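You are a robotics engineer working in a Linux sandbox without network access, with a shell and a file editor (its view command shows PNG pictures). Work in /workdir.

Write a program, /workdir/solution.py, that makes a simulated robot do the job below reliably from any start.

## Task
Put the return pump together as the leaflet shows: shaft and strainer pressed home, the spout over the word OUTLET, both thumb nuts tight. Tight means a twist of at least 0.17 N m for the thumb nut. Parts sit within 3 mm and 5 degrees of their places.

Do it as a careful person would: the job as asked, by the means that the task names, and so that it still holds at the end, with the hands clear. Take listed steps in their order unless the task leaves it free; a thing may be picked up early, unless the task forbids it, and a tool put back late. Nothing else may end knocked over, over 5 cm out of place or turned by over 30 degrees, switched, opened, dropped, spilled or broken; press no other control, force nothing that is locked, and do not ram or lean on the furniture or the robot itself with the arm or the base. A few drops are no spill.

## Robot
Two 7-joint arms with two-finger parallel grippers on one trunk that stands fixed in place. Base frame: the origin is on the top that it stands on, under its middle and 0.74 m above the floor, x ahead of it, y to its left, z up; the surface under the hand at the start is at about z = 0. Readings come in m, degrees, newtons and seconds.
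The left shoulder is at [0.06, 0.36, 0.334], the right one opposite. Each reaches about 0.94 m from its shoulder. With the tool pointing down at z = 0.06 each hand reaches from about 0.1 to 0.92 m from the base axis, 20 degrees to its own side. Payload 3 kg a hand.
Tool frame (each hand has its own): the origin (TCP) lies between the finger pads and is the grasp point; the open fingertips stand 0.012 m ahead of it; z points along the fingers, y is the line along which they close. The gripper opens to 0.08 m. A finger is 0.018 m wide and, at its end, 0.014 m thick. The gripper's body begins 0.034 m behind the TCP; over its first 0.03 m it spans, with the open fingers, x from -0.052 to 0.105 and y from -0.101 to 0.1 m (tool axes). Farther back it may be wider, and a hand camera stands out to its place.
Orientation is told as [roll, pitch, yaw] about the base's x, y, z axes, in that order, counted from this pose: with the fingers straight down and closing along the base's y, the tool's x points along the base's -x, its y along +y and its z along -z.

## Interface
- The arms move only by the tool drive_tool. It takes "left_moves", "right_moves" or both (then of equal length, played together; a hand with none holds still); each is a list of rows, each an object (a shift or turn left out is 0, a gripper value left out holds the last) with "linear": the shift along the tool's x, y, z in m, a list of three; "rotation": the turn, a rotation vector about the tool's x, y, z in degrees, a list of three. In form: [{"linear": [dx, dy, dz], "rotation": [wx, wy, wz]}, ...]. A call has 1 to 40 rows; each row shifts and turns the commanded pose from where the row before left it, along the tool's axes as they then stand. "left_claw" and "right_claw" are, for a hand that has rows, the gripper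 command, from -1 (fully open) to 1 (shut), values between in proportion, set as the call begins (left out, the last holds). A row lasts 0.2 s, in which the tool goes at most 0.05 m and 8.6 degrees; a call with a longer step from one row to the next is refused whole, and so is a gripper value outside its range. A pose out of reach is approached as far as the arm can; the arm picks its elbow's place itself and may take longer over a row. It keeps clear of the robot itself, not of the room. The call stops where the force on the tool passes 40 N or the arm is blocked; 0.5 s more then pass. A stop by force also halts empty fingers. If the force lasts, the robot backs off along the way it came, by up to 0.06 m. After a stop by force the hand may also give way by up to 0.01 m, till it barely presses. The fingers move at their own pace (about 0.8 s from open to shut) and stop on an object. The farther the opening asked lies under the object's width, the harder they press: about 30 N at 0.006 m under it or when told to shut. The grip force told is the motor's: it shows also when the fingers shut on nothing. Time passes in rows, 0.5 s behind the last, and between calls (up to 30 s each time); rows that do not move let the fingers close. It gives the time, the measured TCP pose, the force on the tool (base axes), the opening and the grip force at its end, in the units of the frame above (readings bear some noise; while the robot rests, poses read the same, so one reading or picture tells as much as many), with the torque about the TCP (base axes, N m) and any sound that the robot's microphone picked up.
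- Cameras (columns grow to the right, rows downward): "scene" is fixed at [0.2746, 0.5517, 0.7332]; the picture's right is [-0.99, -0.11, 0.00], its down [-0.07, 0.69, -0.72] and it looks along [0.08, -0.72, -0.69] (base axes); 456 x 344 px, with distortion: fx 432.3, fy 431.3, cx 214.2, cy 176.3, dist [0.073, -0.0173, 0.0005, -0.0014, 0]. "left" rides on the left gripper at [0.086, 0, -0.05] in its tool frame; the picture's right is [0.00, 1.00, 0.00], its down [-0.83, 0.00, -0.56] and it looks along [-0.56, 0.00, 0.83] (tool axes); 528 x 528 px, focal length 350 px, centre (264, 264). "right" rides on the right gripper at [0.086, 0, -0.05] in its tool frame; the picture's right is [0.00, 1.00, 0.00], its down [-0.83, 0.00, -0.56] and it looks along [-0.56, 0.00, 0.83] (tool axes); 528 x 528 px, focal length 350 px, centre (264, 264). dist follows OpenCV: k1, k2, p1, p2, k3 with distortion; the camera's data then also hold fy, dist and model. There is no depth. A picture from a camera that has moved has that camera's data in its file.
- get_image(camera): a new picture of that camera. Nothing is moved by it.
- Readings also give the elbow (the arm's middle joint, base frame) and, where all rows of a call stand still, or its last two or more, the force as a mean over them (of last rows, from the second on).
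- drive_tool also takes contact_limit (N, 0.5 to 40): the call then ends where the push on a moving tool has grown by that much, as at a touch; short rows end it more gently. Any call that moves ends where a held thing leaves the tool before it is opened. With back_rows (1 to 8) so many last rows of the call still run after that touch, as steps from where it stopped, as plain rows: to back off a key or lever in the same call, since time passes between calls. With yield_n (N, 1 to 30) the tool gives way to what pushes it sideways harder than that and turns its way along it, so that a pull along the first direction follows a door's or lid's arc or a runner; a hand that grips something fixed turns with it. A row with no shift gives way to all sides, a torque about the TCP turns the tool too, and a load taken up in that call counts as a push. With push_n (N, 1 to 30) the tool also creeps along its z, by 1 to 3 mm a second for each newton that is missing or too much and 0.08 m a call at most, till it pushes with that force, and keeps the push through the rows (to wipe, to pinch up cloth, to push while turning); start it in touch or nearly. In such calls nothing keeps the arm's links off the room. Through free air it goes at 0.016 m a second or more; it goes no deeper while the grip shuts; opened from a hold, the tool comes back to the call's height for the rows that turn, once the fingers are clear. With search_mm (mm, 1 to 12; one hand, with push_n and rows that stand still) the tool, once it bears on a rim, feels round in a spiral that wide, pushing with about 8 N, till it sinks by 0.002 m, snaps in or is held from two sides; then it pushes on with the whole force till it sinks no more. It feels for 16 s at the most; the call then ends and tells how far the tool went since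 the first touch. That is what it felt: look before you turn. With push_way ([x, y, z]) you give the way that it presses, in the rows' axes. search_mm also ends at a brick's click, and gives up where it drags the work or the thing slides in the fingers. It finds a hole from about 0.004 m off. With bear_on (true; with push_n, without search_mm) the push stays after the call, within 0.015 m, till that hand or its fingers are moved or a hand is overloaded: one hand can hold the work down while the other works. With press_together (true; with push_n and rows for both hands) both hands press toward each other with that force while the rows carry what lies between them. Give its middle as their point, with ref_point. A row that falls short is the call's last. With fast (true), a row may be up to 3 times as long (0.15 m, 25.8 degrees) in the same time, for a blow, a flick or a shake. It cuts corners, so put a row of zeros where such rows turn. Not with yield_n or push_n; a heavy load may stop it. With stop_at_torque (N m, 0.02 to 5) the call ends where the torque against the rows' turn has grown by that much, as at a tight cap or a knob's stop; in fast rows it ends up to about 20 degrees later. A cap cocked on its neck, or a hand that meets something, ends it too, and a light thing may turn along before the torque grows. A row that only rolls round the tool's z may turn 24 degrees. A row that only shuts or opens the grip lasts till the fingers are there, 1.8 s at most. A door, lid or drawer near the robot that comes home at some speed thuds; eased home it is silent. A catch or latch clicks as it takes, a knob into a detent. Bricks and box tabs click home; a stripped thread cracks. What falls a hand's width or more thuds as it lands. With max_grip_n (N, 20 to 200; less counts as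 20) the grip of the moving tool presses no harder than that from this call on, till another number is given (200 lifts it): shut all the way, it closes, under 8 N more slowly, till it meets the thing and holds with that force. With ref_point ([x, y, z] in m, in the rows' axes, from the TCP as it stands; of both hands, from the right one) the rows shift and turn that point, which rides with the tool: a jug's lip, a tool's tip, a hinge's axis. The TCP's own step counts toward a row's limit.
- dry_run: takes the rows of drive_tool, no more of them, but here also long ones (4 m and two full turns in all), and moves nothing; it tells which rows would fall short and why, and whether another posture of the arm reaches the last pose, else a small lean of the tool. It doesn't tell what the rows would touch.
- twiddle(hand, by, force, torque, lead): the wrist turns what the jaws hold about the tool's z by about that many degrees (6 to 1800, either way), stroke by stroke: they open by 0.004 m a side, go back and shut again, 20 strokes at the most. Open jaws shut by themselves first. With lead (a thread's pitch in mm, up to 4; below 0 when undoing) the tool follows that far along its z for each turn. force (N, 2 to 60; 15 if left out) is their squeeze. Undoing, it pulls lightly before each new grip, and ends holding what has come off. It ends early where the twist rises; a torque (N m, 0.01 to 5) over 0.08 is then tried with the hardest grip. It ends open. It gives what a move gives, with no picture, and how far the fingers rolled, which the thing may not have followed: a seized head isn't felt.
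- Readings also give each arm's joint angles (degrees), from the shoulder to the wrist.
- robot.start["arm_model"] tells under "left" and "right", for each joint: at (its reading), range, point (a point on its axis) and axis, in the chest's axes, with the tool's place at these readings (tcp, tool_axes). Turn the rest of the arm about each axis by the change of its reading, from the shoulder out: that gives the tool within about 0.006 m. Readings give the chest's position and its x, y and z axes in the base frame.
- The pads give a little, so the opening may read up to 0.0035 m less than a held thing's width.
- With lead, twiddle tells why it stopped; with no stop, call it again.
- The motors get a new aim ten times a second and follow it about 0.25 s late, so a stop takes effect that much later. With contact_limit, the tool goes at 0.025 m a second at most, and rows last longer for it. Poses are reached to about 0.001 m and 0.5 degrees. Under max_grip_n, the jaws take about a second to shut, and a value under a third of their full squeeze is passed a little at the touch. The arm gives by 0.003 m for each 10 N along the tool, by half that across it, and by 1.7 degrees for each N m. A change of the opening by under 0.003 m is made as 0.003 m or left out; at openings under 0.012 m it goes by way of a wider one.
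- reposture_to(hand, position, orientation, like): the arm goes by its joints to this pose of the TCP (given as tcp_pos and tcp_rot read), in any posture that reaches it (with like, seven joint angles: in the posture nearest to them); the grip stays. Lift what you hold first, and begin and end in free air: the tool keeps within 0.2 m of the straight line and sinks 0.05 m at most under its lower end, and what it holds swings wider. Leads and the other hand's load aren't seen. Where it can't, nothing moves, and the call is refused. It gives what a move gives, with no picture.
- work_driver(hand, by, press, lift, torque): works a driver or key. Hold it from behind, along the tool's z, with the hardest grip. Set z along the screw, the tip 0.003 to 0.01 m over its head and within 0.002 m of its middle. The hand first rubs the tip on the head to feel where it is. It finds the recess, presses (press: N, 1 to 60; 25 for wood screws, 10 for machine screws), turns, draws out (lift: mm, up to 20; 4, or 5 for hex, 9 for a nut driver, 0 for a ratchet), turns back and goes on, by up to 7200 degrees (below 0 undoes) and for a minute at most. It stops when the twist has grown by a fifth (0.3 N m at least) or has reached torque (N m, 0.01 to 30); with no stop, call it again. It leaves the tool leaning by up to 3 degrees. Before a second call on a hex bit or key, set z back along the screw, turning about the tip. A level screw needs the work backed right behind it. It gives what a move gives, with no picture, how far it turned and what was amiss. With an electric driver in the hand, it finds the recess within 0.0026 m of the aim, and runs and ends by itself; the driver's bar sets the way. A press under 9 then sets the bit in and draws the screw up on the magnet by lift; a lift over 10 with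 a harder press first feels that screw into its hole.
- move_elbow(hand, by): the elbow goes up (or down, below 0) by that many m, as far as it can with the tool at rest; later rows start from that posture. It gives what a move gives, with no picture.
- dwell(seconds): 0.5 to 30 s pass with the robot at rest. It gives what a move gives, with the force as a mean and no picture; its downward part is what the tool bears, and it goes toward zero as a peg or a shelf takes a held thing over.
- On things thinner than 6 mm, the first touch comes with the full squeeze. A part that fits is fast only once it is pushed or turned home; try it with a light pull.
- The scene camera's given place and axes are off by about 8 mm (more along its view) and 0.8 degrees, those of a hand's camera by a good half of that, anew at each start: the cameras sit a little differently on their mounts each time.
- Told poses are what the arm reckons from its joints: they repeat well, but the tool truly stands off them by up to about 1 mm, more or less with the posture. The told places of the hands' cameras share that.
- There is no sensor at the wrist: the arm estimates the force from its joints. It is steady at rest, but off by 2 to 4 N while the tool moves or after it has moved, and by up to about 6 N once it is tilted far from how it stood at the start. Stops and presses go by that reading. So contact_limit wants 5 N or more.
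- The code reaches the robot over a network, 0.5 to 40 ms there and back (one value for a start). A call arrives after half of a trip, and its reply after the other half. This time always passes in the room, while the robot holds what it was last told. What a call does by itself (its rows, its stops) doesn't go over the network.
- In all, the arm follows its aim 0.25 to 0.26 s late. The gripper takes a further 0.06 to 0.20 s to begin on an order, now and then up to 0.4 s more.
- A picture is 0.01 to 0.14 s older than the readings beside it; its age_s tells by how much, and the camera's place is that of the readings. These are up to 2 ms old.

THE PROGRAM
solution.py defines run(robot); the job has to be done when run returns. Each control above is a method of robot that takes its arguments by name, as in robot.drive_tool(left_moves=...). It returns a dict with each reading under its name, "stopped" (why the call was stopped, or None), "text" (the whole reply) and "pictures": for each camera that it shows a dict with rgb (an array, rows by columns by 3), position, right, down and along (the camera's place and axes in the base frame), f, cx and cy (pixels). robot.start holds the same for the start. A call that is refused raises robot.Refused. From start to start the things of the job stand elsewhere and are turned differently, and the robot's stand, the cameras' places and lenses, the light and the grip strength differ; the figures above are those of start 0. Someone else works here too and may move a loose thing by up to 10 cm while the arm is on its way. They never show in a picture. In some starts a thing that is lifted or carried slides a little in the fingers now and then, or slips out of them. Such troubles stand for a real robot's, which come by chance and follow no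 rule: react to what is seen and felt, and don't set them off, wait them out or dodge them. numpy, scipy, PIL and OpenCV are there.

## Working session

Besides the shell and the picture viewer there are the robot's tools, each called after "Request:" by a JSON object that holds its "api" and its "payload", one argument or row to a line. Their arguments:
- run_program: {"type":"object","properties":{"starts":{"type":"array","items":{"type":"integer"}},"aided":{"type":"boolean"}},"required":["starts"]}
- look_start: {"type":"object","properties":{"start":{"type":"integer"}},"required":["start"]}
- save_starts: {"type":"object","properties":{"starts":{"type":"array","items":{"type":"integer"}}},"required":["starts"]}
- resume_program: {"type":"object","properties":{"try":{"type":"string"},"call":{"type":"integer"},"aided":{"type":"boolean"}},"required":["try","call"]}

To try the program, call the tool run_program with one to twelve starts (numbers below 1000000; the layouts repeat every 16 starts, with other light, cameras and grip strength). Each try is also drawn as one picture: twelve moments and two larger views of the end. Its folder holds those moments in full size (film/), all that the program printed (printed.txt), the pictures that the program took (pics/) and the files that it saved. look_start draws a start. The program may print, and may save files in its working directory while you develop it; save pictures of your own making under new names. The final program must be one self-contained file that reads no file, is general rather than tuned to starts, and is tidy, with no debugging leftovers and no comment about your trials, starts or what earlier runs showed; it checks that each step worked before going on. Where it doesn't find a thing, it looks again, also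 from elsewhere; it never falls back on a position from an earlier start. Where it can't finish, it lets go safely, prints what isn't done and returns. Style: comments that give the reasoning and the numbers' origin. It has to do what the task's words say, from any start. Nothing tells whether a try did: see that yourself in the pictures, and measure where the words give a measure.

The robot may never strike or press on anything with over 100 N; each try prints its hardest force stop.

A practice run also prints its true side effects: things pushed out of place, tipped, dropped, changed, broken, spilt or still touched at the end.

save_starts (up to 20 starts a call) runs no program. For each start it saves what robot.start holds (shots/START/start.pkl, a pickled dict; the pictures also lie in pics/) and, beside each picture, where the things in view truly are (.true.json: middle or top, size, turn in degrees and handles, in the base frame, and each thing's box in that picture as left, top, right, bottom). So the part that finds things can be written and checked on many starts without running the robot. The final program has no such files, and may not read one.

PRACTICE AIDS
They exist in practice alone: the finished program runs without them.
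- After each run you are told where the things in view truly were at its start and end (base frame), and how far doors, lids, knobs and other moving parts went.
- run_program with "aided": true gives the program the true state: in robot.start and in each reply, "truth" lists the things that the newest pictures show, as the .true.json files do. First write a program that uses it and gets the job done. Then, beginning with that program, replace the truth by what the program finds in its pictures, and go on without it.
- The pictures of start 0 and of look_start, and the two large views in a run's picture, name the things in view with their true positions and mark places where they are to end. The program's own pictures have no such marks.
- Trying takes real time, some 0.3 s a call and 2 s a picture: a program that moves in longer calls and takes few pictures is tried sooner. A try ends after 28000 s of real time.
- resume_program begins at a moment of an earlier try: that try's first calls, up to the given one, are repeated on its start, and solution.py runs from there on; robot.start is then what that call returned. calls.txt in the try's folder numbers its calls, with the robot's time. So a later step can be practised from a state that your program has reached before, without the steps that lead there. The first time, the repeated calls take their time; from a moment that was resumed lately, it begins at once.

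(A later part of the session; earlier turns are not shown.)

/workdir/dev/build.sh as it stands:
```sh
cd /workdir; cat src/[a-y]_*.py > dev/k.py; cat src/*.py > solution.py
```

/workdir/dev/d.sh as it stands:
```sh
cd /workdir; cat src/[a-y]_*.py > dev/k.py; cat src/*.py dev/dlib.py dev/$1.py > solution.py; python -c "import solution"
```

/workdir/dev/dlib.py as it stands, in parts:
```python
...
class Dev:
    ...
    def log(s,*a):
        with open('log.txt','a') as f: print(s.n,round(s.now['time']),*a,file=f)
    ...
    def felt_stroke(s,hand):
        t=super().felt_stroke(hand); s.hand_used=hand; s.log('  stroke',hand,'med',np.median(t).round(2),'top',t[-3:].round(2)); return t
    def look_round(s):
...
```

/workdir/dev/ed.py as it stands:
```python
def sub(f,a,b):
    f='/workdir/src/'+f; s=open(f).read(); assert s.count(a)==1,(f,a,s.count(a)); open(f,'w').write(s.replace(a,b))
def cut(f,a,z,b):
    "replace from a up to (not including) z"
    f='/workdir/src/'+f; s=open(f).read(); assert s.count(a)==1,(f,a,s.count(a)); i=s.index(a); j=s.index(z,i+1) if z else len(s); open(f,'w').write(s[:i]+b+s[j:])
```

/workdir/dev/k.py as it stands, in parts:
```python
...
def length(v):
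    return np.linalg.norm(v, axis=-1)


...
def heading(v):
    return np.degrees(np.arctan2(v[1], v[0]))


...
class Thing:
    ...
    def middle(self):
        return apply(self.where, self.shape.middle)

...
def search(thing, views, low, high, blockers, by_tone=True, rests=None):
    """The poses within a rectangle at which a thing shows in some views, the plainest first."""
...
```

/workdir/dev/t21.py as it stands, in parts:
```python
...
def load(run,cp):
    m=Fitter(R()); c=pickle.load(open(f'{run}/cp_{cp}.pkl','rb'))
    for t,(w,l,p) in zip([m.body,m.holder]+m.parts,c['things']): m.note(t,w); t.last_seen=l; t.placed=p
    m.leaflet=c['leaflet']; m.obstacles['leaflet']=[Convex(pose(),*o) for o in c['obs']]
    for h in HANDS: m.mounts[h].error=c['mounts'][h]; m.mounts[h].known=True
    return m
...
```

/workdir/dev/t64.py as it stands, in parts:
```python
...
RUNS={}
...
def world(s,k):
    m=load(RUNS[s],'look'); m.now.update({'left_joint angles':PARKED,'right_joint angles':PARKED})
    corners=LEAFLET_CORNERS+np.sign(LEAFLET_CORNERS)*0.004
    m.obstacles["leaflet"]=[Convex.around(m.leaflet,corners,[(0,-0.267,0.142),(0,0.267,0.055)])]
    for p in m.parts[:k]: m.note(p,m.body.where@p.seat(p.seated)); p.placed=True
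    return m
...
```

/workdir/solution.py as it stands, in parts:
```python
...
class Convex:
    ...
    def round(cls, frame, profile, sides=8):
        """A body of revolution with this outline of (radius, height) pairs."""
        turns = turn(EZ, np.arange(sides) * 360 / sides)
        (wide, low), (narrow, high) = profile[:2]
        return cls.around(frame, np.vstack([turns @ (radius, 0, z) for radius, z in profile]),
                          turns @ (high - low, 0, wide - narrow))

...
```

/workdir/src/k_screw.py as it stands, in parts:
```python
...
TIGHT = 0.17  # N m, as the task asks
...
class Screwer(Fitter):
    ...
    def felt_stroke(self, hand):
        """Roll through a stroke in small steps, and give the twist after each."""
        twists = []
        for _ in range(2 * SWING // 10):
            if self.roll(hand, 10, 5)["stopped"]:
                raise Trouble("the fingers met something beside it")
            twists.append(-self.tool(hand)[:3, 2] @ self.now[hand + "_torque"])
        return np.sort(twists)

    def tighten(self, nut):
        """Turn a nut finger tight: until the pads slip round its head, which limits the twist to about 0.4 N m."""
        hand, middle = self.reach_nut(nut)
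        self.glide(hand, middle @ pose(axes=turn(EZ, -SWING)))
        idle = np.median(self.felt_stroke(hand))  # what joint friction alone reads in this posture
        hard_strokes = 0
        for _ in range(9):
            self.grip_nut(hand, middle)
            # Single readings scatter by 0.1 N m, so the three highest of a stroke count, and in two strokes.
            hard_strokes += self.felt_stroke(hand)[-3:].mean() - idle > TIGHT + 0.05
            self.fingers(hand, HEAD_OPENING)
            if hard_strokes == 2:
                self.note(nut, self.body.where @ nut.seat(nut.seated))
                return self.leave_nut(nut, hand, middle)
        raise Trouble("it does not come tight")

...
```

```bash
cd /workdir; for r in runs/073_*; do echo -n "$r: "; for p in shaft impeller "seal ring"; do grep "onpump $p" $r/log.txt | tail -1 | sed 's/.*z \[/[/; s/ shot.*//' | tr '\n' ' '; done; grep -c "crack" $r/log.txt; done; python - <<'EOF'
import pickle
S=pickle.load(open('/workdir/runs/073_start131/shots.pkl','rb'))
print([ (i,t['centre']) for i,s in enumerate(S) for t in s[2].get('truth',[]) if 'leaf' in t['name']][:2])
EOF
```

```text
runs/073_start122: [0.03, 0.112] [0.041, 0.107] [0.084, 0.088] 0
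runs/073_start123: [0.03, 0.112] [0.041, 0.107] [0.084, 0.088] 0
runs/073_start124: [0.03, 0.112] [0.04, 0.107] [0.084, 0.088] 0
runs/073_start125: [0.03, 0.112] [0.041, 0.107] [0.084, 0.088] 0
runs/073_start126: [0.03, 0.112] [0.041, 0.107] [0.084, 0.088] 0
runs/073_start127: [0.03, 0.112] [0.041, 0.107] [0.084, 0.088] 0
runs/073_start128: [0.03, 0.112] [0.041, 0.107] [0.084, 0.088] 0
runs/073_start129: [0.03, 0.112] [0.041, 0.107] [0.084, 0.088] 0
runs/073_start130: [0.03, 0.112] [0.04, 0.106] [0.084, 0.088] 0
runs/073_start131: [0.03, 0.112] [0.04, 0.107] [0.084, 0.088] 0
runs/073_start132: [0.03, 0.112] [0.041, 0.107] [0.084, 0.088] 0
runs/073_start133: [0.03, 0.112] [0.041, 0.107] [0.084, 0.088] 0
[(1, [0.512, 0.311, 0.133]), (2, [0.512, 0.311, 0.133])]
```

```bash
cd /workdir; cat > dev/t68.py <<'EOF'
import glob,re,pickle,numpy as np
for f in sorted(glob.glob('/workdir/runs/07[03]_start*/log.txt')):
    out=[];cur=[]
    for l in open(f):
        m=re.search(r'stroke (\w+) med (\S+)',l)
        if m: cur.append(float(m.group(2)))
        if 'TIGHTEN' in l and cur: out.append(f"idle {cur[0]:.2f}: "+' '.join(f'{c-cur[0]:.2f}' for c in cur[1:])); cur=[]
    S=pickle.load(open(f.replace('log.txt','shots.pkl'),'rb')); g=max(max(s[2]['left_grasp_force'],s[2]['right_grasp_force']) for s in S)
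    print(f.split('/')[3][9:],g,' | '.join(out))
EOF
python dev/t68.py
```

```text
102 34.5 idle 0.10: -0.04 0.03 0.24 | idle 0.07: 0.16 0.34 | idle 0.04: 0.31 0.29
109 29.4 idle -0.02: -0.05 -0.08 0.20 0.20 | idle -0.00: 0.04 0.19 0.20 | idle -0.15: 0.29 0.31
112 31.5 idle -0.04: 0.03 0.05 0.32 | idle -0.11: 0.27 0.32 | idle 0.02: 0.26 0.29
113 26.5 idle -0.11: 0.05 0.04 0.24 0.23 | idle -0.14: 0.05 0.18 0.24 | idle -0.12: 0.28 0.24
114 24.4 idle 0.10: -0.04 -0.01 0.18 0.16 | idle 0.11: 0.04 0.18 0.17 | idle 0.05: 0.22 0.25
115 38.7 idle -0.12: 0.02 0.02 0.28 | idle -0.17: 0.20 0.30 | idle -0.15: 0.40 0.41
116 32.4 
117 26.4 idle -0.01: 0.01 0.04 0.23 0.28 | idle -0.03: 0.07 0.20 0.33 | idle -0.06: 0.30 0.32
118 31.5 idle 0.06: 0.01 0.08 0.24 | idle 0.12: 0.09 0.24 | idle 0.09: 0.19 0.27
119 32.4 idle 0.26: -0.07 0.03 0.23 0.22 | idle 0.29: 0.09 0.18 0.25 | idle 0.30: 0.29 0.22
120 36.0 idle -0.05: -0.19 0.09 0.16 0.09 | idle -0.02: 0.01 0.11 | idle -0.09: 0.31 0.26
121 25.0 idle -0.12: -0.03 0.03 0.20 0.22 | idle -0.18: 0.10 0.26 0.27 | idle -0.14: 0.23 0.29
122 36.5 idle 0.15: 0.02 0.12 0.25 | idle 0.13: 0.07 0.22 0.23 | idle 0.13: 0.27 0.25
123 24.1 idle -0.04: 0.02 0.06 0.24 0.25 | idle -0.02: 0.11 0.26 0.28 | idle -0.03: 0.25 0.24
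124 27.4 idle -0.02: -0.07 -0.02 0.19 0.24 | idle -0.08: 0.20 0.29 | idle -0.06: 0.27 0.28
125 40.5 idle -0.03: -0.01 0.09 0.35 | idle -0.03: 0.16 0.39 | idle 0.00: 0.38 0.39
126 26.7 idle -0.02: 0.03 0.03 0.22 | idle 0.00: 0.09 0.24 0.23 | idle 0.02: 0.14 0.16
127 32.1 idle 0.04: -0.03 0.18 0.22 | idle -0.01: 0.14 0.22 | idle 0.04: 0.20 0.28
128 37.0 idle 0.02: -0.04 0.13 0.20 | idle 0.03: 0.11 0.33 | idle 0.07: 0.28 0.21
129 28.4 idle 0.03: -0.01 0.08 0.28 | idle 0.16: -0.06 0.08 0.12 0.12 | idle 0.05: 0.17 0.17
130 26.5 idle -0.07: -0.05 0.02 0.21 0.18 | idle -0.11: 0.17 0.34 | idle 0.03: 0.22 0.16
131 23.7 idle -0.03: -0.04 0.05 0.23 | idle -0.06: 0.07 0.22 0.31 | idle -0.08: 0.27 0.25
132 41.7 idle 0.06: 0.02 0.08 0.42 0.42 | idle 0.07: 0.09 0.28 0.33 | idle 0.07: 0.29 0.35
133 39.4 idle -0.09: 0.06 0.03 0.35 0.34 | idle 0.06: 0.08 0.18 0.35 | idle -0.01: 0.47 0.27
```

```bash
cd /workdir; cat > dev/t69.py <<'EOF'
import glob,re,pickle,numpy as np
np.set_printoptions(precision=2,suppress=True,linewidth=200)
free=[];tight=[];R={}
for f in sorted(glob.glob('/workdir/runs/0[57][0359]_start*/log.txt')):
    T=[];cur=[];all_=[]
    for l in open(f):
        m=re.search(r' run \w+ \[.* T (\S+) gap',l)
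        if m: T.append(float(m.group(1)))
        if '  stroke' in l: cur.append(np.array(T[-10:]))
        if 'TIGHTEN' in l and cur: all_.append(np.array(cur)); cur=[]
    if len(all_)!=3: continue
    R[f.split('/')[3]]=all_
    free.append(all_[0][1]-all_[0][0]); tight+= [s-all_[2][0] for s in all_[2][1:]]
free=np.array(free);tight=np.array(tight)
for nm,fn in (('mean',lambda a:a.mean(1)),('median',lambda a:np.median(a,1)),('mean[2:]',lambda a:a[:,2:].mean(1))):
    print(nm,'free',np.percentile(fn(free),[0,5,50,95,100]),'tight',np.percentile(fn(tight),[0,5,25,50,95,100]))
print(tight.mean(0),tight.std(0),free.std(0))
for k in ('070_start120','073_start129','073_start126'):
    print(k); [print(a) for a in R[k][1:]]
last=np.array([(a[1][-1]-a[1][0])[2:].mean() for a in R.values()]); print(np.sort(last)[:14])
EOF
python dev/t69.py
```

```text
mean free [-0.15 -0.07  0.    0.05  0.09] tight [0.11 0.17 0.25 0.28 0.4  0.45]
median free [-0.16 -0.09 -0.    0.07  0.11] tight [0.1  0.17 0.24 0.29 0.41 0.5 ]
mean[2:] free [-0.15 -0.07  0.    0.05  0.16] tight [0.13 0.16 0.24 0.28 0.42 0.48]
[0.29 0.29 0.29 0.26 0.29 0.25 0.29 0.31 0.31 0.29] [0.17 0.14 0.19 0.18 0.18 0.14 0.15 0.16 0.16 0.16] [0.11 0.1  0.12 0.11 0.11 0.1  0.08 0.14 0.1  0.12]
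070_start120
[[ 0.14 -0.09  0.09  0.08 -0.01 -0.04 -0.12 -0.16  0.12 -0.05]
 [-0.04 -0.15 -0.11 -0.06  0.21  0.18  0.03 -0.04  0.2   0.06]
 [ 0.07  0.02  0.06  0.02  0.2   0.09  0.49  0.39  0.27  0.08]]
[[-0.11 -0.09 -0.08 -0.11  0.   -0.07 -0.13  0.04 -0.25 -0.06]
 [ 0.21  0.    0.33  0.05  0.2   0.34  0.12  0.4   0.42  0.23]
 [ 0.18  0.43  0.15  0.16  0.05  0.28  0.06  0.09  0.31  0.18]]
073_start129
[[ 0.19  0.2   0.15  0.2   0.06  0.18 -0.02  0.25 -0.03  0.15]
 [ 0.07  0.05  0.08  0.04  0.08  0.24  0.12  0.13  0.49  0.21]
 [ 0.27  0.17  0.19  0.24  0.28  0.48  0.24  0.17  0.14  0.34]
 [ 0.41  0.29  0.22  0.28  0.17  0.04  0.4   0.35 -0.04  0.39]
 [ 0.4   0.28  0.25  0.34  0.16  0.32  0.28  0.26  0.13  0.42]]
[[ 0.06  0.21  0.02  0.05  0.05  0.11  0.    0.07 -0.09  0.05]
 [ 0.2   0.34  0.17  0.11  0.33  0.25  0.06  0.25  0.23  0.1 ]
 [ 0.14  0.29  0.26  0.19  0.39  0.12  0.17  0.35  0.27  0.15]]
073_start126
[[-0.05  0.02  0.03 -0.01 -0.01  0.04 -0.13  0.02 -0.08  0.02]
 [ 0.09 -0.01 -0.07  0.11 -0.02  0.03  0.09  0.21  0.11  0.14]
 [ 0.23  0.13  0.32  0.35  0.24 -0.02  0.35  0.14  0.03  0.3 ]
 [ 0.4   0.31  0.03  0.23  0.23  0.1   0.26  0.18  0.12  0.24]]
[[-0.13 -0.02  0.05  0.06 -0.06 -0.08  0.02  0.03  0.02  0.03]
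 [ 0.11  0.29  0.2   0.03  0.17  0.24  0.15  0.28  0.11  0.02]
 [ 0.16  0.25  0.17 -0.09  0.39  0.23  0.08  0.19  0.24  0.  ]]
[0.1  0.14 0.15 0.15 0.18 0.19 0.19 0.19 0.2  0.21 0.21 0.21 0.23 0.25]
```

```bash
cd /workdir/dev; cat > e2.py <<'EOF'
from ed import *
sub('k_screw.py','''        """Roll through a stroke in small steps, and give the twist after each."""''','''        """Roll through a stroke in ten steps, and give the mean twist: single readings scatter by 0.1 N m."""''')
sub('k_screw.py','        return np.sort(twists)\n','        return np.mean(twists)\n')
sub('k_screw.py','''which limits the twist to about 0.4 N m."""''','''which limits the twist to 0.2 to 0.45 N m."""''')
sub('k_screw.py','''        idle = np.median(self.felt_stroke(hand))  #''','''        idle = self.felt_stroke(hand)  #''')
sub('k_screw.py','''            # Single readings scatter by 0.1 N m, so the three highest of a stroke count, and in two strokes.
            hard_strokes += self.felt_stroke(hand)[-3:].mean() - idle > TIGHT + 0.05
''','''            hard_strokes += self.felt_stroke(hand) - idle > TIGHT
''')
sub('k_screw.py','''            if hard_strokes == 2:
''','''            if hard_strokes == 2:  # the second one rules out a chance reading
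''')
s=open('dlib.py').read()
s=s.replace("""s.log('  stroke',hand,'med',np.median(t).round(2),'top',t[-3:].round(2))""","""s.log('  stroke',hand,'med',round(t,2))""")
open('dlib.py','w').write(s)
EOF
python e2.py; sh build.sh; awk 'length>120' ../solution.py; sed -n '/def felt_stroke/,/does not come tight/p' ../src/k_screw.py
```

```text
    def felt_stroke(self, hand):
        """Roll through a stroke in ten steps, and give the mean twist: single readings scatter by 0.1 N m."""
        twists = []
        for _ in range(2 * SWING // 10):
            if self.roll(hand, 10, 5)["stopped"]:
                raise Trouble("the fingers met something beside it")
            twists.append(-self.tool(hand)[:3, 2] @ self.now[hand + "_torque"])
        return np.mean(twists)

    def tighten(self, nut):
        """Turn a nut finger tight: until the pads slip round its head, which limits the twist to 0.2 to 0.45 N m."""
        hand, middle = self.reach_nut(nut)
        self.glide(hand, middle @ pose(axes=turn(EZ, -SWING)))
        idle = self.felt_stroke(hand)  # what joint friction alone reads in this posture
        hard_strokes = 0
        for _ in range(9):
            self.grip_nut(hand, middle)
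            hard_strokes += self.felt_stroke(hand) - idle > TIGHT
            self.fingers(hand, HEAD_OPENING)
            if hard_strokes == 2:  # the second one rules out a chance reading
                self.note(nut, self.body.where @ nut.seat(nut.seated))
                return self.leave_nut(nut, hand, middle)
        raise Trouble("it does not come tight")
```

```bash
cd /workdir; sh dev/d.sh x5
```

```text
(no output)
```

Request:
{"api": "run_program", "payload": {
  "starts": [134,135,136,137,138,139,140,141,142,143,144,145],
  "aided": true
}}

```text
start 134: the program ran to its end; ended at 1382 s after 912 calls; force stops 0; side effects: none; picture: runs/074_start134/film.png
truly, at the start (base frame, m): impeller middle [0.341, 0.344, 0.033], turned 67.0 degrees; orange seal ring middle [0.109, 0.509, 0.021], turned -74.0 degrees; blue pump cover middle [0.215, -0.058, 0.021], turned 116.0 degrees; ceramic shaft middle [0.084, 0.599, 0.051], turned -74.0 degrees; thumb nut middle [0.368, 0.276, 0.013], turned 126.0 degrees; thumb nut middle [0.339, 0.104, 0.013], turned -36.0 degrees; intake strainer middle [0.109, -0.053, 0.018], turned 175.0 degrees; leaflet middle [0.552, 0.276, 0.133], turned -92.0 degrees
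truly, at the end (base frame, m): blue pump cover middle [0.224, 0.23, 0.109], turned -90.0 degrees; thumb nut middle [0.24, 0.184, 0.111], turned 44.0 degrees; thumb nut middle [0.24, 0.276, 0.111], turned 22.0 degrees; intake strainer middle [0.24, 0.23, 0.138], turned -15.0 degrees; leaflet middle [0.552, 0.276, 0.133], turned -92.0 degrees; pump parts holder middle [0.099, 0.542, 0.014], turned -74.0 degrees
done

start 135: the program ran to its end; ended at 1476 s after 958 calls; force stops 0; side effects: none; picture: runs/074_start135/film.png
truly, at the start (base frame, m): impeller middle [0.28, 0.238, 0.033], turned 44.0 degrees; orange seal ring middle [0.373, 0.315, 0.021], turned -104.0 degrees; blue pump cover middle [0.19, -0.033, 0.021], turned -95.0 degrees; ceramic shaft middle [0.396, 0.405, 0.051], turned -104.0 degrees; thumb nut middle [0.25, -0.134, 0.013], turned 48.0 degrees; thumb nut middle [0.162, 0.083, 0.013], turned 65.0 degrees; intake strainer middle [0.28, -0.051, 0.018], turned -111.0 degrees; leaflet middle [0.518, 0.004, 0.133], turned -73.0 degrees; pump parts holder middle [0.382, 0.349, 0.014], turned -104.0 degrees
truly, at the end (base frame, m): blue pump cover middle [0.274, 0.081, 0.109], turned -90.0 degrees; thumb nut middle [0.29, 0.126, 0.111], turned 49.0 degrees; thumb nut middle [0.29, 0.034, 0.111], turned -149.0 degrees; intake strainer middle [0.291, 0.081, 0.138], turned 48.0 degrees; leaflet middle [0.518, 0.004, 0.133], turned -73.0 degrees; pump parts holder middle [0.381, 0.349, 0.014], turned -104.0 degrees
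seal ring: the right hand did not arrive: stopped in row 7 (right hand): the held thing left the tool; the commanded pose is now the measured one
strainer: the left hand did not arrive: stopped in row 9 (left hand): the held thing left the tool; the commanded pose is now the measured one
done

start 136: the program ran to its end; ended at 1254 s after 852 calls; force stops 0; side effects: none; picture: runs/074_start136/film.png
truly, at the start (base frame, m): impeller middle [0.072, 0.196, 0.033], turned -87.0 degrees; orange seal ring middle [0.184, 0.201, 0.021], turned -75.0 degrees; blue pump cover middle [0.342, -0.436, 0.021], turned -163.0 degrees; thumb nut middle [0.158, -0.215, 0.013], turned 54.0 degrees; thumb nut middle [0.355, -0.187, 0.013], turned 105.0 degrees; intake strainer middle [0.338, -0.129, 0.018], turned -6.0 degrees; leaflet middle [0.553, -0.038, 0.133], turned -70.0 degrees
truly, at the end (base frame, m): blue pump cover middle [0.274, -0.02, 0.109], turned -91.0 degrees; thumb nut middle [0.29, -0.066, 0.111], turned 178.0 degrees; thumb nut middle [0.29, 0.026, 0.111], turned 84.0 degrees; intake strainer middle [0.29, -0.02, 0.138], turned -34.0 degrees; leaflet middle [0.553, -0.038, 0.133], turned -70.0 degrees; pump parts holder middle [0.176, 0.234, 0.014], turned -75.0 degrees
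strainer: the left hand did not arrive: stopped in row 9 (left hand): the held thing left the tool; the commanded pose is now the measured one
done

start 137: the program ran to its end; ended at 1267 s after 852 calls; force stops 0; side effects: none; picture: runs/074_start137/film.png
truly, at the start (base frame, m): impeller middle [0.118, -0.134, 0.033], turned 90.0 degrees; orange seal ring middle [0.166, 0.077, 0.021], turned -77.0 degrees; blue pump cover middle [0.287, -0.634, 0.021], turned -84.0 degrees; ceramic shaft middle [0.144, 0.168, 0.051], turned -77.0 degrees; thumb nut middle [0.423, -0.126, 0.013], turned -90.0 degrees; thumb nut middle [0.24, -0.372, 0.013], turned -4.0 degrees; intake strainer middle [0.372, -0.494, 0.018], turned 12.0 degrees; leaflet middle [0.653, -0.169, 0.133], turned -100.0 degrees
truly, at the end (base frame, m): impeller middle [0.29, -0.22, 0.074], turned -176.0 degrees; orange seal ring middle [0.29, -0.219, 0.086], turned -61.0 degrees; blue pump cover middle [0.275, -0.22, 0.109], turned -90.0 degrees; ceramic shaft middle [0.29, -0.22, 0.071], turned -47.0 degrees; thumb nut middle [0.29, -0.174, 0.111], turned 73.0 degrees; thumb nut middle [0.29, -0.266, 0.111], turned -111.0 degrees; intake strainer middle [0.291, -0.22, 0.138], turned 32.0 degrees; leaflet middle [0.653, -0.169, 0.133], turned -100.0 degrees; pump parts holder middle [0.157, 0.111, 0.014], turned -77.0 degrees
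done

start 138: the program ran to its end; ended at 1258 s after 883 calls; force stops 1, the hardest at 40 N; side effects: none; picture: runs/074_start138/film.png
truly, at the start (base frame, m): orange seal ring middle [0.268, 0.167, 0.021], turned -70.0 degrees; blue pump cover middle [0.362, -0.246, 0.021], turned 170.0 degrees; ceramic shaft middle [0.236, 0.254, 0.051], turned -70.0 degrees; thumb nut middle [0.235, -0.33, 0.013], turned 140.0 degrees; thumb nut middle [0.256, -0.389, 0.013], turned -138.0 degrees; intake strainer middle [0.237, -0.255, 0.018], turned 132.0 degrees; leaflet middle [0.563, 0.057, 0.133], turned -81.0 degrees; pump parts holder middle [0.256, 0.2, 0.014], turned -70.0 degrees
truly, at the end (base frame, m): blue pump cover middle [0.274, -0.02, 0.109], turned -90.0 degrees; thumb nut middle [0.29, 0.026, 0.111], turned 102.0 degrees; thumb nut middle [0.29, -0.066, 0.111], turned -125.0 degrees; intake strainer middle [0.29, -0.02, 0.138], turned 51.0 degrees; leaflet middle [0.563, 0.057, 0.133], turned -81.0 degrees; pump parts holder middle [0.256, 0.2, 0.014], turned -70.0 degrees
impeller: it does not show on its seat
done

start 139: the program ran to its end; ended at 1421 s after 910 calls; force stops 0; side effects: none; picture: runs/074_start139/film.png
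truly, at the start (base frame, m): impeller middle [0.468, -0.223, 0.033], turned -6.0 degrees; blue pump cover middle [0.063, -0.153, 0.021], turned 85.0 degrees; thumb nut middle [0.206, -0.078, 0.013], turned -158.0 degrees; thumb nut middle [0.265, -0.286, 0.013], turned -90.0 degrees; intake strainer middle [0.23, -0.519, 0.018], turned 178.0 degrees; leaflet middle [0.642, -0.2, 0.133], turned -94.0 degrees
truly, at the end (base frame, m): impeller middle [0.29, -0.121, 0.075], turned -43.0 degrees; orange seal ring middle [0.29, -0.119, 0.086], turned 119.0 degrees; blue pump cover middle [0.274, -0.12, 0.109], turned -90.0 degrees; ceramic shaft middle [0.29, -0.12, 0.071], turned -48.0 degrees; thumb nut middle [0.29, -0.074, 0.111], turned 47.0 degrees; thumb nut middle [0.29, -0.166, 0.111], turned -122.0 degrees; intake strainer middle [0.291, -0.121, 0.138], turned 21.0 degrees; leaflet middle [0.642, -0.2, 0.133], turned -94.0 degrees
done

start 140: the program ran to its end; ended at 1282 s after 895 calls; force stops 0; side effects: none; picture: runs/074_start140/film.png
truly, at the start (base frame, m): impeller middle [0.121, 0.223, 0.033], turned 70.0 degrees; orange seal ring middle [0.256, 0.188, 0.021], turned -124.0 degrees; blue pump cover middle [0.236, -0.506, 0.021], turned -141.0 degrees; ceramic shaft middle [0.308, 0.265, 0.051], turned -124.0 degrees; thumb nut middle [0.176, 0.056, 0.013], turned 164.0 degrees; thumb nut middle [0.279, -0.16, 0.013], turned -127.0 degrees; intake strainer middle [0.125, -0.114, 0.018], turned -16.0 degrees; leaflet middle [0.557, 0.056, 0.133], turned -111.0 degrees
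truly, at the end (base frame, m): blue pump cover middle [0.275, -0.019, 0.109], turned -90.0 degrees; thumb nut middle [0.29, 0.026, 0.111], turned 78.0 degrees; thumb nut middle [0.29, -0.066, 0.111], turned -177.0 degrees; intake strainer middle [0.291, -0.019, 0.138], turned 21.0 degrees; leaflet middle [0.557, 0.056, 0.133], turned -111.0 degrees; pump parts holder middle [0.276, 0.217, 0.014], turned -124.0 degrees
done

start 141: the program ran to its end; ended at 1427 s after 942 calls; force stops 0; side effects: none; picture: runs/074_start141/film.png
truly, at the start (base frame, m): impeller middle [0.258, 0.355, 0.033], turned 124.0 degrees; orange seal ring middle [0.184, 0.492, 0.021], turned -129.0 degrees; blue pump cover middle [0.251, -0.29, 0.021], turned -99.0 degrees; ceramic shaft middle [0.242, 0.565, 0.051], turned -129.0 degrees; thumb nut middle [0.415, 0.064, 0.013], turned 104.0 degrees; intake strainer middle [0.375, -0.112, 0.018], turned 34.0 degrees; leaflet middle [0.591, 0.268, 0.133], turned -97.0 degrees
truly, at the end (base frame, m): orange seal ring middle [0.291, 0.18, 0.086], turned -151.0 degrees; blue pump cover middle [0.275, 0.18, 0.109], turned -90.0 degrees; thumb nut middle [0.29, 0.134, 0.111], turned -132.0 degrees; thumb nut middle [0.29, 0.226, 0.111], turned 6.0 degrees; intake strainer middle [0.291, 0.18, 0.138], turned -31.0 degrees; leaflet middle [0.591, 0.268, 0.133], turned -97.0 degrees; pump parts holder middle [0.204, 0.519, 0.014], turned -128.0 degrees
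first thumb nut: the right arm did not arrive: None
done

start 142: the program ran to its end; ended at 1388 s after 956 calls; force stops 0; side effects: none; picture: runs/074_start142/film.png
truly, at the start (base frame, m): impeller middle [0.215, -0.104, 0.033], turned -82.0 degrees; orange seal ring middle [0.216, 0.179, 0.021], turned -57.0 degrees; blue pump cover middle [0.394, -0.188, 0.021], turned 44.0 degrees; thumb nut middle [0.397, -0.052, 0.013], turned -42.0 degrees; thumb nut middle [0.131, -0.233, 0.013], turned -83.0 degrees; intake strainer middle [0.266, -0.349, 0.018], turned -121.0 degrees; leaflet middle [0.608, -0.14, 0.133], turned -92.0 degrees
truly, at the end (base frame, m): blue pump cover middle [0.274, -0.02, 0.109], turned -91.0 degrees; thumb nut middle [0.29, 0.026, 0.111], turned 93.0 degrees; thumb nut middle [0.29, -0.066, 0.111], turned 132.0 degrees; intake strainer middle [0.29, -0.02, 0.138], turned 39.0 degrees; pump parts holder middle [0.197, 0.209, 0.014], turned -57.0 degrees; leaflet middle [0.608, -0.14, 0.133], turned -92.0 degrees
done

start 143: the program ran to its end; ended at 1291 s after 877 calls; force stops 0; side effects: none; picture: runs/074_start143/film.png
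truly, at the start (base frame, m): impeller middle [0.108, 0.229, 0.033], turned 89.0 degrees; orange seal ring middle [0.33, 0.409, 0.021], turned -111.0 degrees; blue pump cover middle [0.408, 0.198, 0.021], turned -141.0 degrees; thumb nut middle [0.25, -0.091, 0.013], turned 24.0 degrees; intake strainer middle [0.371, -0.389, 0.018], turned 16.0 degrees; leaflet middle [0.65, 0.1, 0.133], turned -101.0 degrees
truly, at the end (base frame, m): orange seal ring middle [0.291, 0.081, 0.086], turned -151.0 degrees; blue pump cover middle [0.275, 0.08, 0.109], turned -90.0 degrees; thumb nut middle [0.29, 0.034, 0.111], turned -137.0 degrees; thumb nut middle [0.29, 0.126, 0.111], turned 116.0 degrees; intake strainer middle [0.291, 0.08, 0.138], turned -30.0 degrees; leaflet middle [0.65, 0.1, 0.133], turned -101.0 degrees; pump parts holder middle [0.343, 0.442, 0.014], turned -111.0 degrees
done

start 144: the program ran to its end; ended at 1304 s after 873 calls; force stops 0; side effects: none; picture: runs/074_start144/film.png
truly, at the start (base frame, m): impeller middle [0.296, 0.043, 0.033], turned -42.0 degrees; orange seal ring middle [0.145, 0.077, 0.021], turned -74.0 degrees; blue pump cover middle [0.142, -0.193, 0.021], turned 61.0 degrees; ceramic shaft middle [0.119, 0.166, 0.051], turned -74.0 degrees; thumb nut middle [0.237, -0.427, 0.013], turned 158.0 degrees; intake strainer middle [0.447, -0.345, 0.018], turned 138.0 degrees; leaflet middle [0.577, -0.038, 0.133], turned -106.0 degrees
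truly, at the end (base frame, m): orange seal ring middle [0.29, -0.121, 0.086], turned -59.0 degrees; blue pump cover middle [0.274, -0.12, 0.109], turned -90.0 degrees; thumb nut middle [0.29, -0.074, 0.111], turned 64.0 degrees; thumb nut middle [0.29, -0.166, 0.111], turned -135.0 degrees; intake strainer middle [0.29, -0.12, 0.138], turned 45.0 degrees; leaflet middle [0.577, -0.038, 0.133], turned -106.0 degrees; pump parts holder middle [0.137, 0.107, 0.014], turned -74.0 degrees
done

start 145: the program ran to its end; ended at 1327 s after 928 calls; force stops 0; side effects: none; picture: runs/074_start145/film.png
truly, at the start (base frame, m): impeller middle [0.459, 0.158, 0.033], turned 159.0 degrees; orange seal ring middle [0.12, 0.164, 0.021], turned -106.0 degrees; blue pump cover middle [0.392, -0.161, 0.021], turned 116.0 degrees; thumb nut middle [0.248, -0.341, 0.013], turned 43.0 degrees; thumb nut middle [0.398, -0.494, 0.013], turned -46.0 degrees; intake strainer middle [0.224, -0.225, 0.018], turned 157.0 degrees; leaflet middle [0.578, -0.157, 0.133], turned -91.0 degrees
truly, at the end (base frame, m): blue pump cover middle [0.275, -0.02, 0.109], turned -90.0 degrees; thumb nut middle [0.29, -0.066, 0.111], turned -114.0 degrees; thumb nut middle [0.29, 0.026, 0.111], turned 58.0 degrees; intake strainer middle [0.291, -0.02, 0.138], turned 21.0 degrees; leaflet middle [0.578, -0.157, 0.133], turned -91.0 degrees; pump parts holder middle [0.13, 0.198, 0.014], turned -106.0 degrees
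impeller: it does not show on its seat
done
```

```bash
cd /workdir; for r in runs/074_*; do echo -n "$r: "; for p in shaft impeller "seal ring"; do grep "onpump $p" $r/log.txt | tail -1 | sed 's/.*z \[/[/; s/ shot.*//' | tr '\n' ' '; done; grep -c "crack" $r/log.txt; done; sed -i 's/07\[03\]/074/' dev/t68.py; python dev/t68.py; grep -n "PLAN impeller" -A48 runs/074_start138/log.txt | grep -v " enter " | cut -c1-190 | tail -42
```

```text
runs/074_start134: [0.03, 0.112] [0.041, 0.107] [0.084, 0.088] 0
runs/074_start135: [0.03, 0.112] [0.041, 0.107] [0.084, 0.088] 0
runs/074_start136: [0.03, 0.112] [0.041, 0.107] [0.084, 0.088] 0
runs/074_start137: [0.03, 0.112] [0.041, 0.107] [0.084, 0.088] 0
runs/074_start138: [0.03, 0.112] [0.04, 0.107] [0.084, 0.088] 0
runs/074_start139: [0.03, 0.112] [0.042, 0.108] [0.084, 0.088] 0
runs/074_start140: [0.03, 0.112] [0.041, 0.107] [0.084, 0.088] 0
runs/074_start141: [0.03, 0.112] [0.041, 0.107] [0.084, 0.088] 0
runs/074_start142: [0.03, 0.112] [0.041, 0.108] [0.084, 0.088] 0
runs/074_start143: [0.03, 0.112] [0.041, 0.108] [0.084, 0.088] 0
runs/074_start144: [0.03, 0.112] [0.041, 0.107] [0.084, 0.088] 0
runs/074_start145: [0.03, 0.112] [0.04, 0.106] [0.084, 0.088] 0
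134 27.6 idle 0.18: 0.02 0.05 0.22 0.22 | idle 0.16: 0.08 0.23 0.21 | idle 0.16: 0.23 0.24
135 32.5 idle -0.00: -0.08 0.00 0.19 0.20 | idle -0.12: 0.20 0.36 | idle -0.02: 0.34 0.27
136 37.2 idle 0.10: -0.04 0.04 0.16 0.18 0.28 | idle 0.08: 0.22 0.24 | idle 0.07: 0.32 0.35
137 29.4 idle 0.11: 0.00 0.07 0.24 0.22 | idle 0.09: 0.12 0.24 0.26 | idle 0.09: 0.17 0.28 0.29
138 26.5 idle 0.07: 0.00 0.07 0.22 0.21 | idle 0.10: 0.06 0.20 0.20 | idle 0.04: 0.27 0.22
139 35.7 idle 0.08: 0.02 -0.03 0.34 0.24 | idle 0.12: 0.09 0.29 0.23 | idle 0.14: 0.30 0.30
140 45.2 idle 0.16: -0.03 0.04 0.32 0.33 | idle 0.19: 0.11 0.21 0.40 | idle 0.10: 0.54 0.47
141 39.1 idle 0.06: -0.18 0.07 0.28 0.21 | idle 0.03: 0.16 0.32 0.34 | idle -0.09: 0.46 0.41
142 38.5 idle 0.01: -0.12 0.04 0.20 0.14 0.05 0.06 0.07 0.15 0.18 | idle -0.02: 0.17 0.24 | idle -0.03: 0.30 0.30
143 25.2 idle -0.02: -0.02 0.08 0.27 0.23 | idle -0.03: 0.13 0.23 0.28 | idle -0.01: 0.24 0.28
144 39.5 idle -0.07: 0.07 0.23 0.48 | idle 0.08: -0.03 0.33 0.35 | idle 0.08: 0.26 0.37
145 25.4 idle -0.14: 0.01 0.03 0.26 0.22 | idle -0.15: 0.13 0.26 0.22 | idle -0.11: 0.29 0.22
36:139 230 PLAN impeller [130.2 189.9  32.6] (np.float64(1.6), 'right', 'tilt', 15, 'camera down', 'w', 38, '', '', array([290.3, -19.4,  42.4]))
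37-143 237   refit impeller 0.62 est [129.6 191.1  32.9] tilt 0.0 | true-est [ 0.4 -2.1  0.1] tilt 0 z [0.0, 0.066] shot 23
38-147 240   refit impeller 0.55 est [130.2 190.6  33.3] tilt 0.0 | true-est [-0.2 -1.6 -0.3] tilt 0 z [0.0, 0.066] shot 24
39-149 246   shut right 0.0374 [130.7 190.3  64.8]
40-152 250   TAKE gap 0.0374
41-158 255   inhand 1 0.68 est [291.  -18.6 158.1] tilt 0.6 | true-est [-0.  -1.4 -1.1] tilt 0 z [0.124, 0.19] moved(tool) [ 0.  -0.2 -1.1] [-0.4  0.5  0.1] pump [-0.   0.5  0.2] shot 25
53-169 271   ENTER True aside [0. 0.] F [-0.5 -1.8 13. ] level 108.2 off [0.8 0. ]
54-170 273      press right [290.8 -19.4 169.1] F [0.69, -1.3, 14.87] T 0.34 gap 0.0374   
55-171 275      press right [291.8 -19.1 167.1] F [-0.41, -3.18, 19.86] T 0.14 gap 0.0374   
56-172 277      press right [291.8 -19.2 163.9] F [0.95, -3.14, 19.7] T 0.11 gap 0.0374   
57-173 279      press right [291.7 -19.6 160.8] F [2.14, -1.97, 20.1] T -0.03 gap 0.0374   
58-174 281      press right [292.  -19.4 157.9] F [1.19, -3.44, 19.92] T 0.06 gap 0.0374   
59-175 282      press right [292.2 -19.6 154.5] F [-0.42, -3.01, 20.38] T 0.09 gap 0.0374   
60-176 284      press right [291.7 -20.  151. ] F [1.38, -2.06, 20.33] T 0.05 gap 0.0374   
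61-177 286      press right [291.9 -19.9 148.5] F [-0.58, -2.78, 21.78] T 0.04 gap 0.0374   
62-178 288      press right [291.6 -19.8 145.5] F [-0.91, -1.9, 21.33] T 0.14 gap 0.0374   
63-179 290      press right [291.3 -20.  142.6] F [-0.11, -0.12, 21.57] T 0.22 gap 0.0374   
64-180 292      press right [291.4 -20.1 140.8] F [-0.46, 0.5, 22.96] T 0.19 gap 0.0374   
65-181 293      press right [291.6 -19.7 137.4] F [-1.37, -1.34, 23.18] T 0.21 gap 0.0374   
66-182 295      press right [291.4 -19.8 135.7] F [-1.81, -0.33, 22.11] T 0.22 gap 0.0374   
67-183 297      press right [291.3 -19.9 132.8] F [-1.88, -0.34, 21.14] T 0.18 gap 0.0374   
68-184 298      press right [291.  -19.9 129.3] F [-1.05, -0.09, 20.44] T 0.2 gap 0.0374   
69-185 300      press right [291.  -19.8 126.5] F [-0.66, -0.69, 19.93] T 0.01 gap 0.0374   
70-186 302      press right [290.9 -19.7 122.9] F [-0.35, -0.25, 20.18] T 0.09 gap 0.0374   
71-187 304      press right [290.7 -19.7 120.3] F [-0.01, -0.48, 19.78] T 0.09 gap 0.0374   
72-188 306      press right [290.6 -19.8 116.4] F [0.39, -1.25, 20.47] T 0.16 gap 0.0374   
73-189 308      press right [290.7 -19.6 113.3] F [0.29, -3.31, 20.42] T 0.16 gap 0.0374   
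74-190 309      press right [290.6 -19.8 113.1] F [0.85, -1.46, 20.37] T 0.1 gap 0.0374   
75-191 311      press right [290.7 -20.1 111.6] F [0.94, -1.14, 20.19] T 0.15 gap 0.0374   
76-192 312      press right [290.8 -19.9 110.1] F [0.12, -2.75, 19.85] T 0.1 gap 0.0374   
77-193 313      press right [290.8 -20.  109.7] F [0.51, -1.3, 19.77] T 0.13 gap 0.0374   
78-194 314      press right [290.7 -19.9 108.5] F [0.52, -0.59, 19.46] T 0.02 gap 0.0374   
79-195 316      press right [290.6 -19.8 107.1] F [0.69, -0.35, 19.77] T 0.09 gap 0.0374   
80-196 317      press right [290.6 -20.  106.5] F [0.46, -0.71, 19.74] T 0.07 gap 0.0374   
81-197 318     ! press right [290.6 -20.  105.6] F [0.83, -0.72, 21.65] T 0.14 gap 0.0374 stopped in row 3 (right hand): the force on the tool passed its limit at 40 N (the reading  
82-198 319      press right [290.6 -19.9 105.6] F [1.68, -0.98, 2.59] T 0.14 gap 0.0374   
83-199 321      press right [290.6 -19.9 105.6] F [0.96, -1.6, 5.54] T 0.15 gap 0.0374   
84-200 322      press right [290.7 -19.8 105.6] F [0.22, -2.19, 8.51] T 0.15 gap 0.0374   
```

```bash
cd /workdir; sed -n 84,125p runs/074_start138/log.txt | grep -v " enter " | cut -c1-190 | head -30; grep -n "RUNDOWN second" -A175 runs/074_start142/log.txt | grep "stroke\|run " | awk '/stroke/{print s, "|", p, $0; s=""; next} {for(i=1;i<=NF;i++) if($i=="T") s=s" "$(i+1); p=$5" "$6" "$7" "$8}' | cut -c1-220
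```

```text
200 322      press right [290.7 -19.8 105.6] F [0.22, -2.19, 8.51] T 0.15 gap 0.0374   
201 323      press right [290.7 -19.8 105.6] F [-0.55, -2.71, 11.43] T 0.14 gap 0.0374   
202 325      press right [290.8 -19.8 105.5] F [-1.25, -3.28, 14.32] T 0.15 gap 0.0374   
203 326      press right [290.8 -19.9 105.5] F [-0.98, -1.87, 16.25] T 0.04 gap 0.0374   
204 328      press right [290.8 -19.9 105.5] F [-1.66, -1.96, 19.13] T 0.03 gap 0.0374   
205 329      press right [290.8 -19.9 105.5] F [-2.48, -2.46, 22.04] T 0.01 gap 0.0374   
206 331      press right [290.8 -19.9 105.5] F [-3.37, -2.99, 25.09] T -0.02 gap 0.0374   
207 332      press right [290.8 -19.9 105.4] F [-1.7, -4.38, 27.67] T 0.04 gap 0.0374   
207 332   PRESS True level 41.6
208 335     !  right [290.8 -19.9 105.5] F ('inst', [3.0, -0.5, -0.2]) T 0.04 gap 0.0374  pop 
209 336     !  right [290.8 -19.9 105.4] F [3.13, -0.36, -0.38] T 0.04 gap 0.0484  snap 
212 338   onpump impeller 1 0.21 [-0.1  0.  -0.1] est [290.1 -19.1  74.1] tilt 0.4 | true-est [-0.1 -0.9  2.9] tilt 1 z [0.044, 0.11] shot 26
215 340   onpump impeller 2 0.95 [-0.8 -0.4  3.5] est [290.  -18.9  77.7] tilt 0.6 | true-est [ 0.  -1.1 -0.7] tilt 1 z [0.044, 0.11] shot 27
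218 342   onpump impeller 3 0.95 [-0.3  0.5  3.9] est [290.7 -19.3  78.2] tilt 0.5 | true-est [-0.7 -0.7 -1.2] tilt 1 z [0.044, 0.11] shot 28
218 342 TROUBLE impeller it does not show on its seat ['confirm']
221 345   onpump impeller 1 1.0 [-0.   0.1  0. ] est [290.2 -19.3  77.3] tilt 0.2 | true-est [-0.2 -0.7 -0.3] tilt 1 z [0.044, 0.11] shot 29
228 352   onpump impeller 2 1.0 [-0.2  0.3  0.6] est [290.5 -19.3  77.9] tilt 0.2 | true-est [-0.5 -0.7 -0.9] tilt 1 z [0.044, 0.11] shot 31
233 366     !  right [290.5 -18.6 121.5] F ('inst', [1.0, 0.7, -0.4]) T 0.04 gap 0.0218 stopped in row 7 (right hand): the force on the tool changed by as much as was asked; the   
234 367      press right [290.4 -18.7 121.5] F [1.12, 0.85, -0.88] T 0.03 gap 0.0218   
235 368      press right [290.5 -18.6 121.5] F [0.65, 0.49, 1.42] T -0.05 gap 0.0218   
236 370      press right [290.6 -18.5 121.4] F [-0.07, -0.46, 4.06] T -0.02 gap 0.0218   
237 371      press right [290.7 -18.3 121.4] F [-0.77, -1.21, 7.15] T -0.08 gap 0.0218   
238 372      press right [290.7 -18.5 121.4] F [-0.79, -0.39, 9.0] T -0.03 gap 0.0218   
239 374      press right [290.9 -18.3 121.4] F [-1.64, -1.7, 12.15] T 0.01 gap 0.0218   
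240 375      press right [290.9 -18.2 121.3] F [-1.97, -1.42, 14.49] T 0.0 gap 0.0218   
241 377      press right [290.7 -17.9 121. ] F [-0.43, -2.02, 15.83] T 0.03 gap 0.0218   
242 378      press right [291.  -17.8 120.4] F [-1.93, -1.71, 18.01] T 0.04 gap 0.0218   
243 379      press right [290.6 -17.9 120.1] F [-0.15, -1.12, 18.64] T -0.09 gap 0.0218   
244 381      press right [290.7 -18.  119.5] F [-1.41, -0.07, 18.57] T -0.14 gap 0.0218   
245 382      press right [290.6 -18.1 117.9] F [-1.71, 1.03, 18.38] T 0.07 gap 0.0218   
 -0.15 -0.01 0.01 -0.03 0.03 0.05 0.03 0.18 0.05 -0.06 -0.1 -0.05 -0.05 | [290.4 -67. 124.6] F 372-655 1017   stroke left med 0.01
 -0.02 0.0 -0.1 -0.1 -0.13 -0.24 -0.1 -0.06 -0.12 -0.09 -0.05 -0.12 | [289.7 -66.3 124.9] F 385-667 1030   stroke left med -0.11
 -0.13 -0.02 0.02 0.04 0.02 0.01 -0.06 -0.07 -0.02 0.02 0.13 0.25 0.2 | [289.6 -66.4 124.6] F 399-680 1046   stroke left med 0.05
 -0.02 0.03 0.02 0.23 0.15 0.4 0.09 0.14 0.05 0.39 0.32 0.07 0.22 | [289.8 -66.3 124.8] F 413-693 1062   stroke left med 0.21
 -0.07 -0.16 -0.15 0.19 0.31 0.27 -0.11 0.29 0.06 -0.07 0.33 0.19 0.06 | [289.7 -66.6 125.4] F 427-706 1076   stroke left med 0.15
 -0.05 0.0 0.05 0.08 0.06 0.18 0.05 -0.08 0.07 0.19 -0.05 -0.03 0.14 | [289.8 -66.5 125.6] F 441-719 1093   stroke left med 0.06
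 -0.07 -0.04 -0.14 0.2 0.06 -0.05 0.13 0.14 -0.09 -0.01 0.27 0.13 -0.11 | [289.6 -66.5 125.4] F 455-732 1109   stroke left med 0.07
 -0.07 0.02 -0.05 -0.1 0.23 0.07 -0.08 0.29 0.18 -0.12 0.2 0.26 -0.1 | [290. -66.4 125.5] F 469-745 1125   stroke left med 0.08
 -0.07 0.01 0.09 0.04 0.12 0.35 0.16 0.12 0.26 0.1 0.07 0.34 0.09 | [290. -66.4 125.3] F 483-758 1140   stroke left med 0.16
 -0.07 -0.02 0.09 0.16 0.18 0.37 0.23 0.01 0.32 0.07 0.0 0.32 0.21 | [289.7 -66.4 124.7] F 497-771 1155   stroke left med 0.19
 0.02 -0.1 -0.06 0.04 0.12 -0.06 0.04 0.0 -0.06 0.0 -0.07 0.01 -0.06 -0.02 -0.02 -0.06 | [290.1 25.2 125.2] F 516-792 1177   stroke left med -0.02
 -0.03 -0.01 0.1 -0.01 -0.09 0.2 0.16 0.15 0.26 0.32 0.19 0.21 | [289.8 25.6 125.2] F 529-804 1191   stroke left med 0.15
```

```bash
cd /workdir/dev; sh build.sh; cat > t70.py <<'EOF'
from t64 import *
for s in sorted(RUNS):
    m=world(s,0); f=lambda t:'%4.0f %4.0f'%tuple(t.middle[:2]*1000) if t.where is not None else '   ?    ?'
    feet=[a.shoulder[:2] for a in m.arms.values()]
    fd=lambda t:min(length(t.middle[:2]-q) for q in feet)*1000
    print(f'{s:2d} B',f(m.body),'L %4.0f %4.0f %4.0f'%(*m.leaflet[:2,3]*1000,heading(m.leaflet[:3,0])),'H',f(m.holder),'%4.0f'%heading(m.holder.where[:3,0]),'f%3.0f'%fd(m.holder),*['|'+f(p)+' f%3.0f'%fd(p) for p in (m.impeller,m.cover,*m.nuts,m.strainer) if p.where is not None])
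EOF
python t70.py; ls ../shots | head -20; python -c "
import json;print(json.load(open('/workdir/shots/3/pics/000_scene.true.json')))" 2>/dev/null | cut -c1-600
```

```text
 0 B  290 -119 L  580  -38 -106 H  135  111  -74 f260 | 295   44 f394 | 142 -192 f187 | 285 -353 f225 | 237 -427 f189 | 447 -344 f387
 1 B  290  -20 L  580 -157  -92 H  130  198 -106 f177 | 460  158 f448 | 391 -161 f386 | 398 -494 f363 | 247 -340 f188 | 224 -225 f213
 2 B  291  180 L  624   69  -96 H  365  401 -109 f308 | 207  318 f153 | 216 -240 f197 |  84  -38 f323 | 240   -3 f400 | 373  -23 f460
 3 B  290  180 L  514  310  -85 H  168  503 -116 f179 | 294  348 f234 | 294  -35 f401 | 369 -192 f352 | 269 -143 f301 | 191 -250 f171
 4 B  290 -120 L  652  -39  -82 H  124  170  -84 f200 | 220   70 f331 | 144  -93 f279 | 202 -212 f205 | 216 -279 f176 | 350 -424 f297
 5 B  289   30 L  622  -52  -93 H  211  355  -85 f151 | 352  257 f310 | 436  -23 f505 | 167   40 f338 | 360 -227 f328 | 281 -266 f241
 6 B  241  231 L  554  277  -92 H  100  544  -74 f188 | 342  345 f282 | 216  -57 f341 | 340  105 f378 | 369  277 f320 | 110  -52 f312
 7 B  290   80 L  518    6  -73 H  381  349 -104 f321 | 280  239 f251 | 190  -32 f353 | 250 -133 f296 | 161   84 f294 | 280  -50 f380
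 8 B  289  -20 L  554  -37  -70 H  175  234  -75 f170 |  71  195 f165 | 341 -436 f291 | 355 -187 f342 | 158 -215 f176 | 337 -128 f361
 9 B  289 -221 L  655 -170  -99 H  157  111  -77 f267 | 115 -134 f232 | 287 -634 f356 | 422 -126 f431 | 239 -372 f180 | 371 -495 f339
10 B  290  -19 L  566   59  -81 H  256  200  -70 f253 | 130  190 f184 | 362 -246 f323 | 235 -330 f178 | 257 -388 f199 | 238 -255 f206
11 B  289 -121 L  643 -200  -94 H  240  252  -79 f210 | 467 -223 f429 |  63 -153 f207 | 205  -79 f316 | 265 -286 f217 | 230 -519 f233
12 B  290  -20 L  558   55 -111 H  275  217 -124 f259 | 121  223 f151 | 237 -506 f229 | 177   56 f326 | 280 -159 f297 | 126 -114 f255
13 B  289  180 L  593  267  -97 H  205  520 -129 f216 | 258  356 f198 | 250 -290 f203 |  97  126 f237 | 414   64 f461 | 374 -112 f400
14 B  290  -20 L  611 -142  -92 H  198  208  -57 f205 | 215 -104 f299 | 394 -188 f376 | 397  -52 f457 | 131 -233 f145 | 266 -349 f206
15 B  290   80 L  653  100 -101 H  343  442 -111 f294 | 108  229 f139 | 408  198 f384 | 142  134 f241 | 249  -92 f328 | 371 -390 f313
0
1
10
11
12
13
14
15
2
3
4
5
6
7
8
9
{'time_s': 0.0, 'things': [{'name': 'impeller', 'centre': [0.294, 0.348, 0.033], 'size': [0.038, 0.036, 0.066], 'yaw': -131.0, 'tilt': 0, 'foot_top_z': [0.0, 0.066], 'box': [181, 211, 193, 231]}, {'name': 'orange seal ring', 'centre': [0.153, 0.472, 0.021], 'size': [0.057, 0.057, 0.004], 'yaw': -116.0, 'tilt': 0, 'foot_top_z': [0.019, 0.023], 'box': [175, 257, 195, 270]}, {'name': 'blue pump cover', 'centre': [0.294, -0.034, 0.021], 'size': [0.114, 0.09, 0.042], 'yaw': 11.0, 'tilt': 0, 'foot_top_z': [0.0, 0.042], 'box': [271, 178, 278, 196]}, {'name': 'ceramic shaft', 'centre': [0.194, 0.555, 
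```

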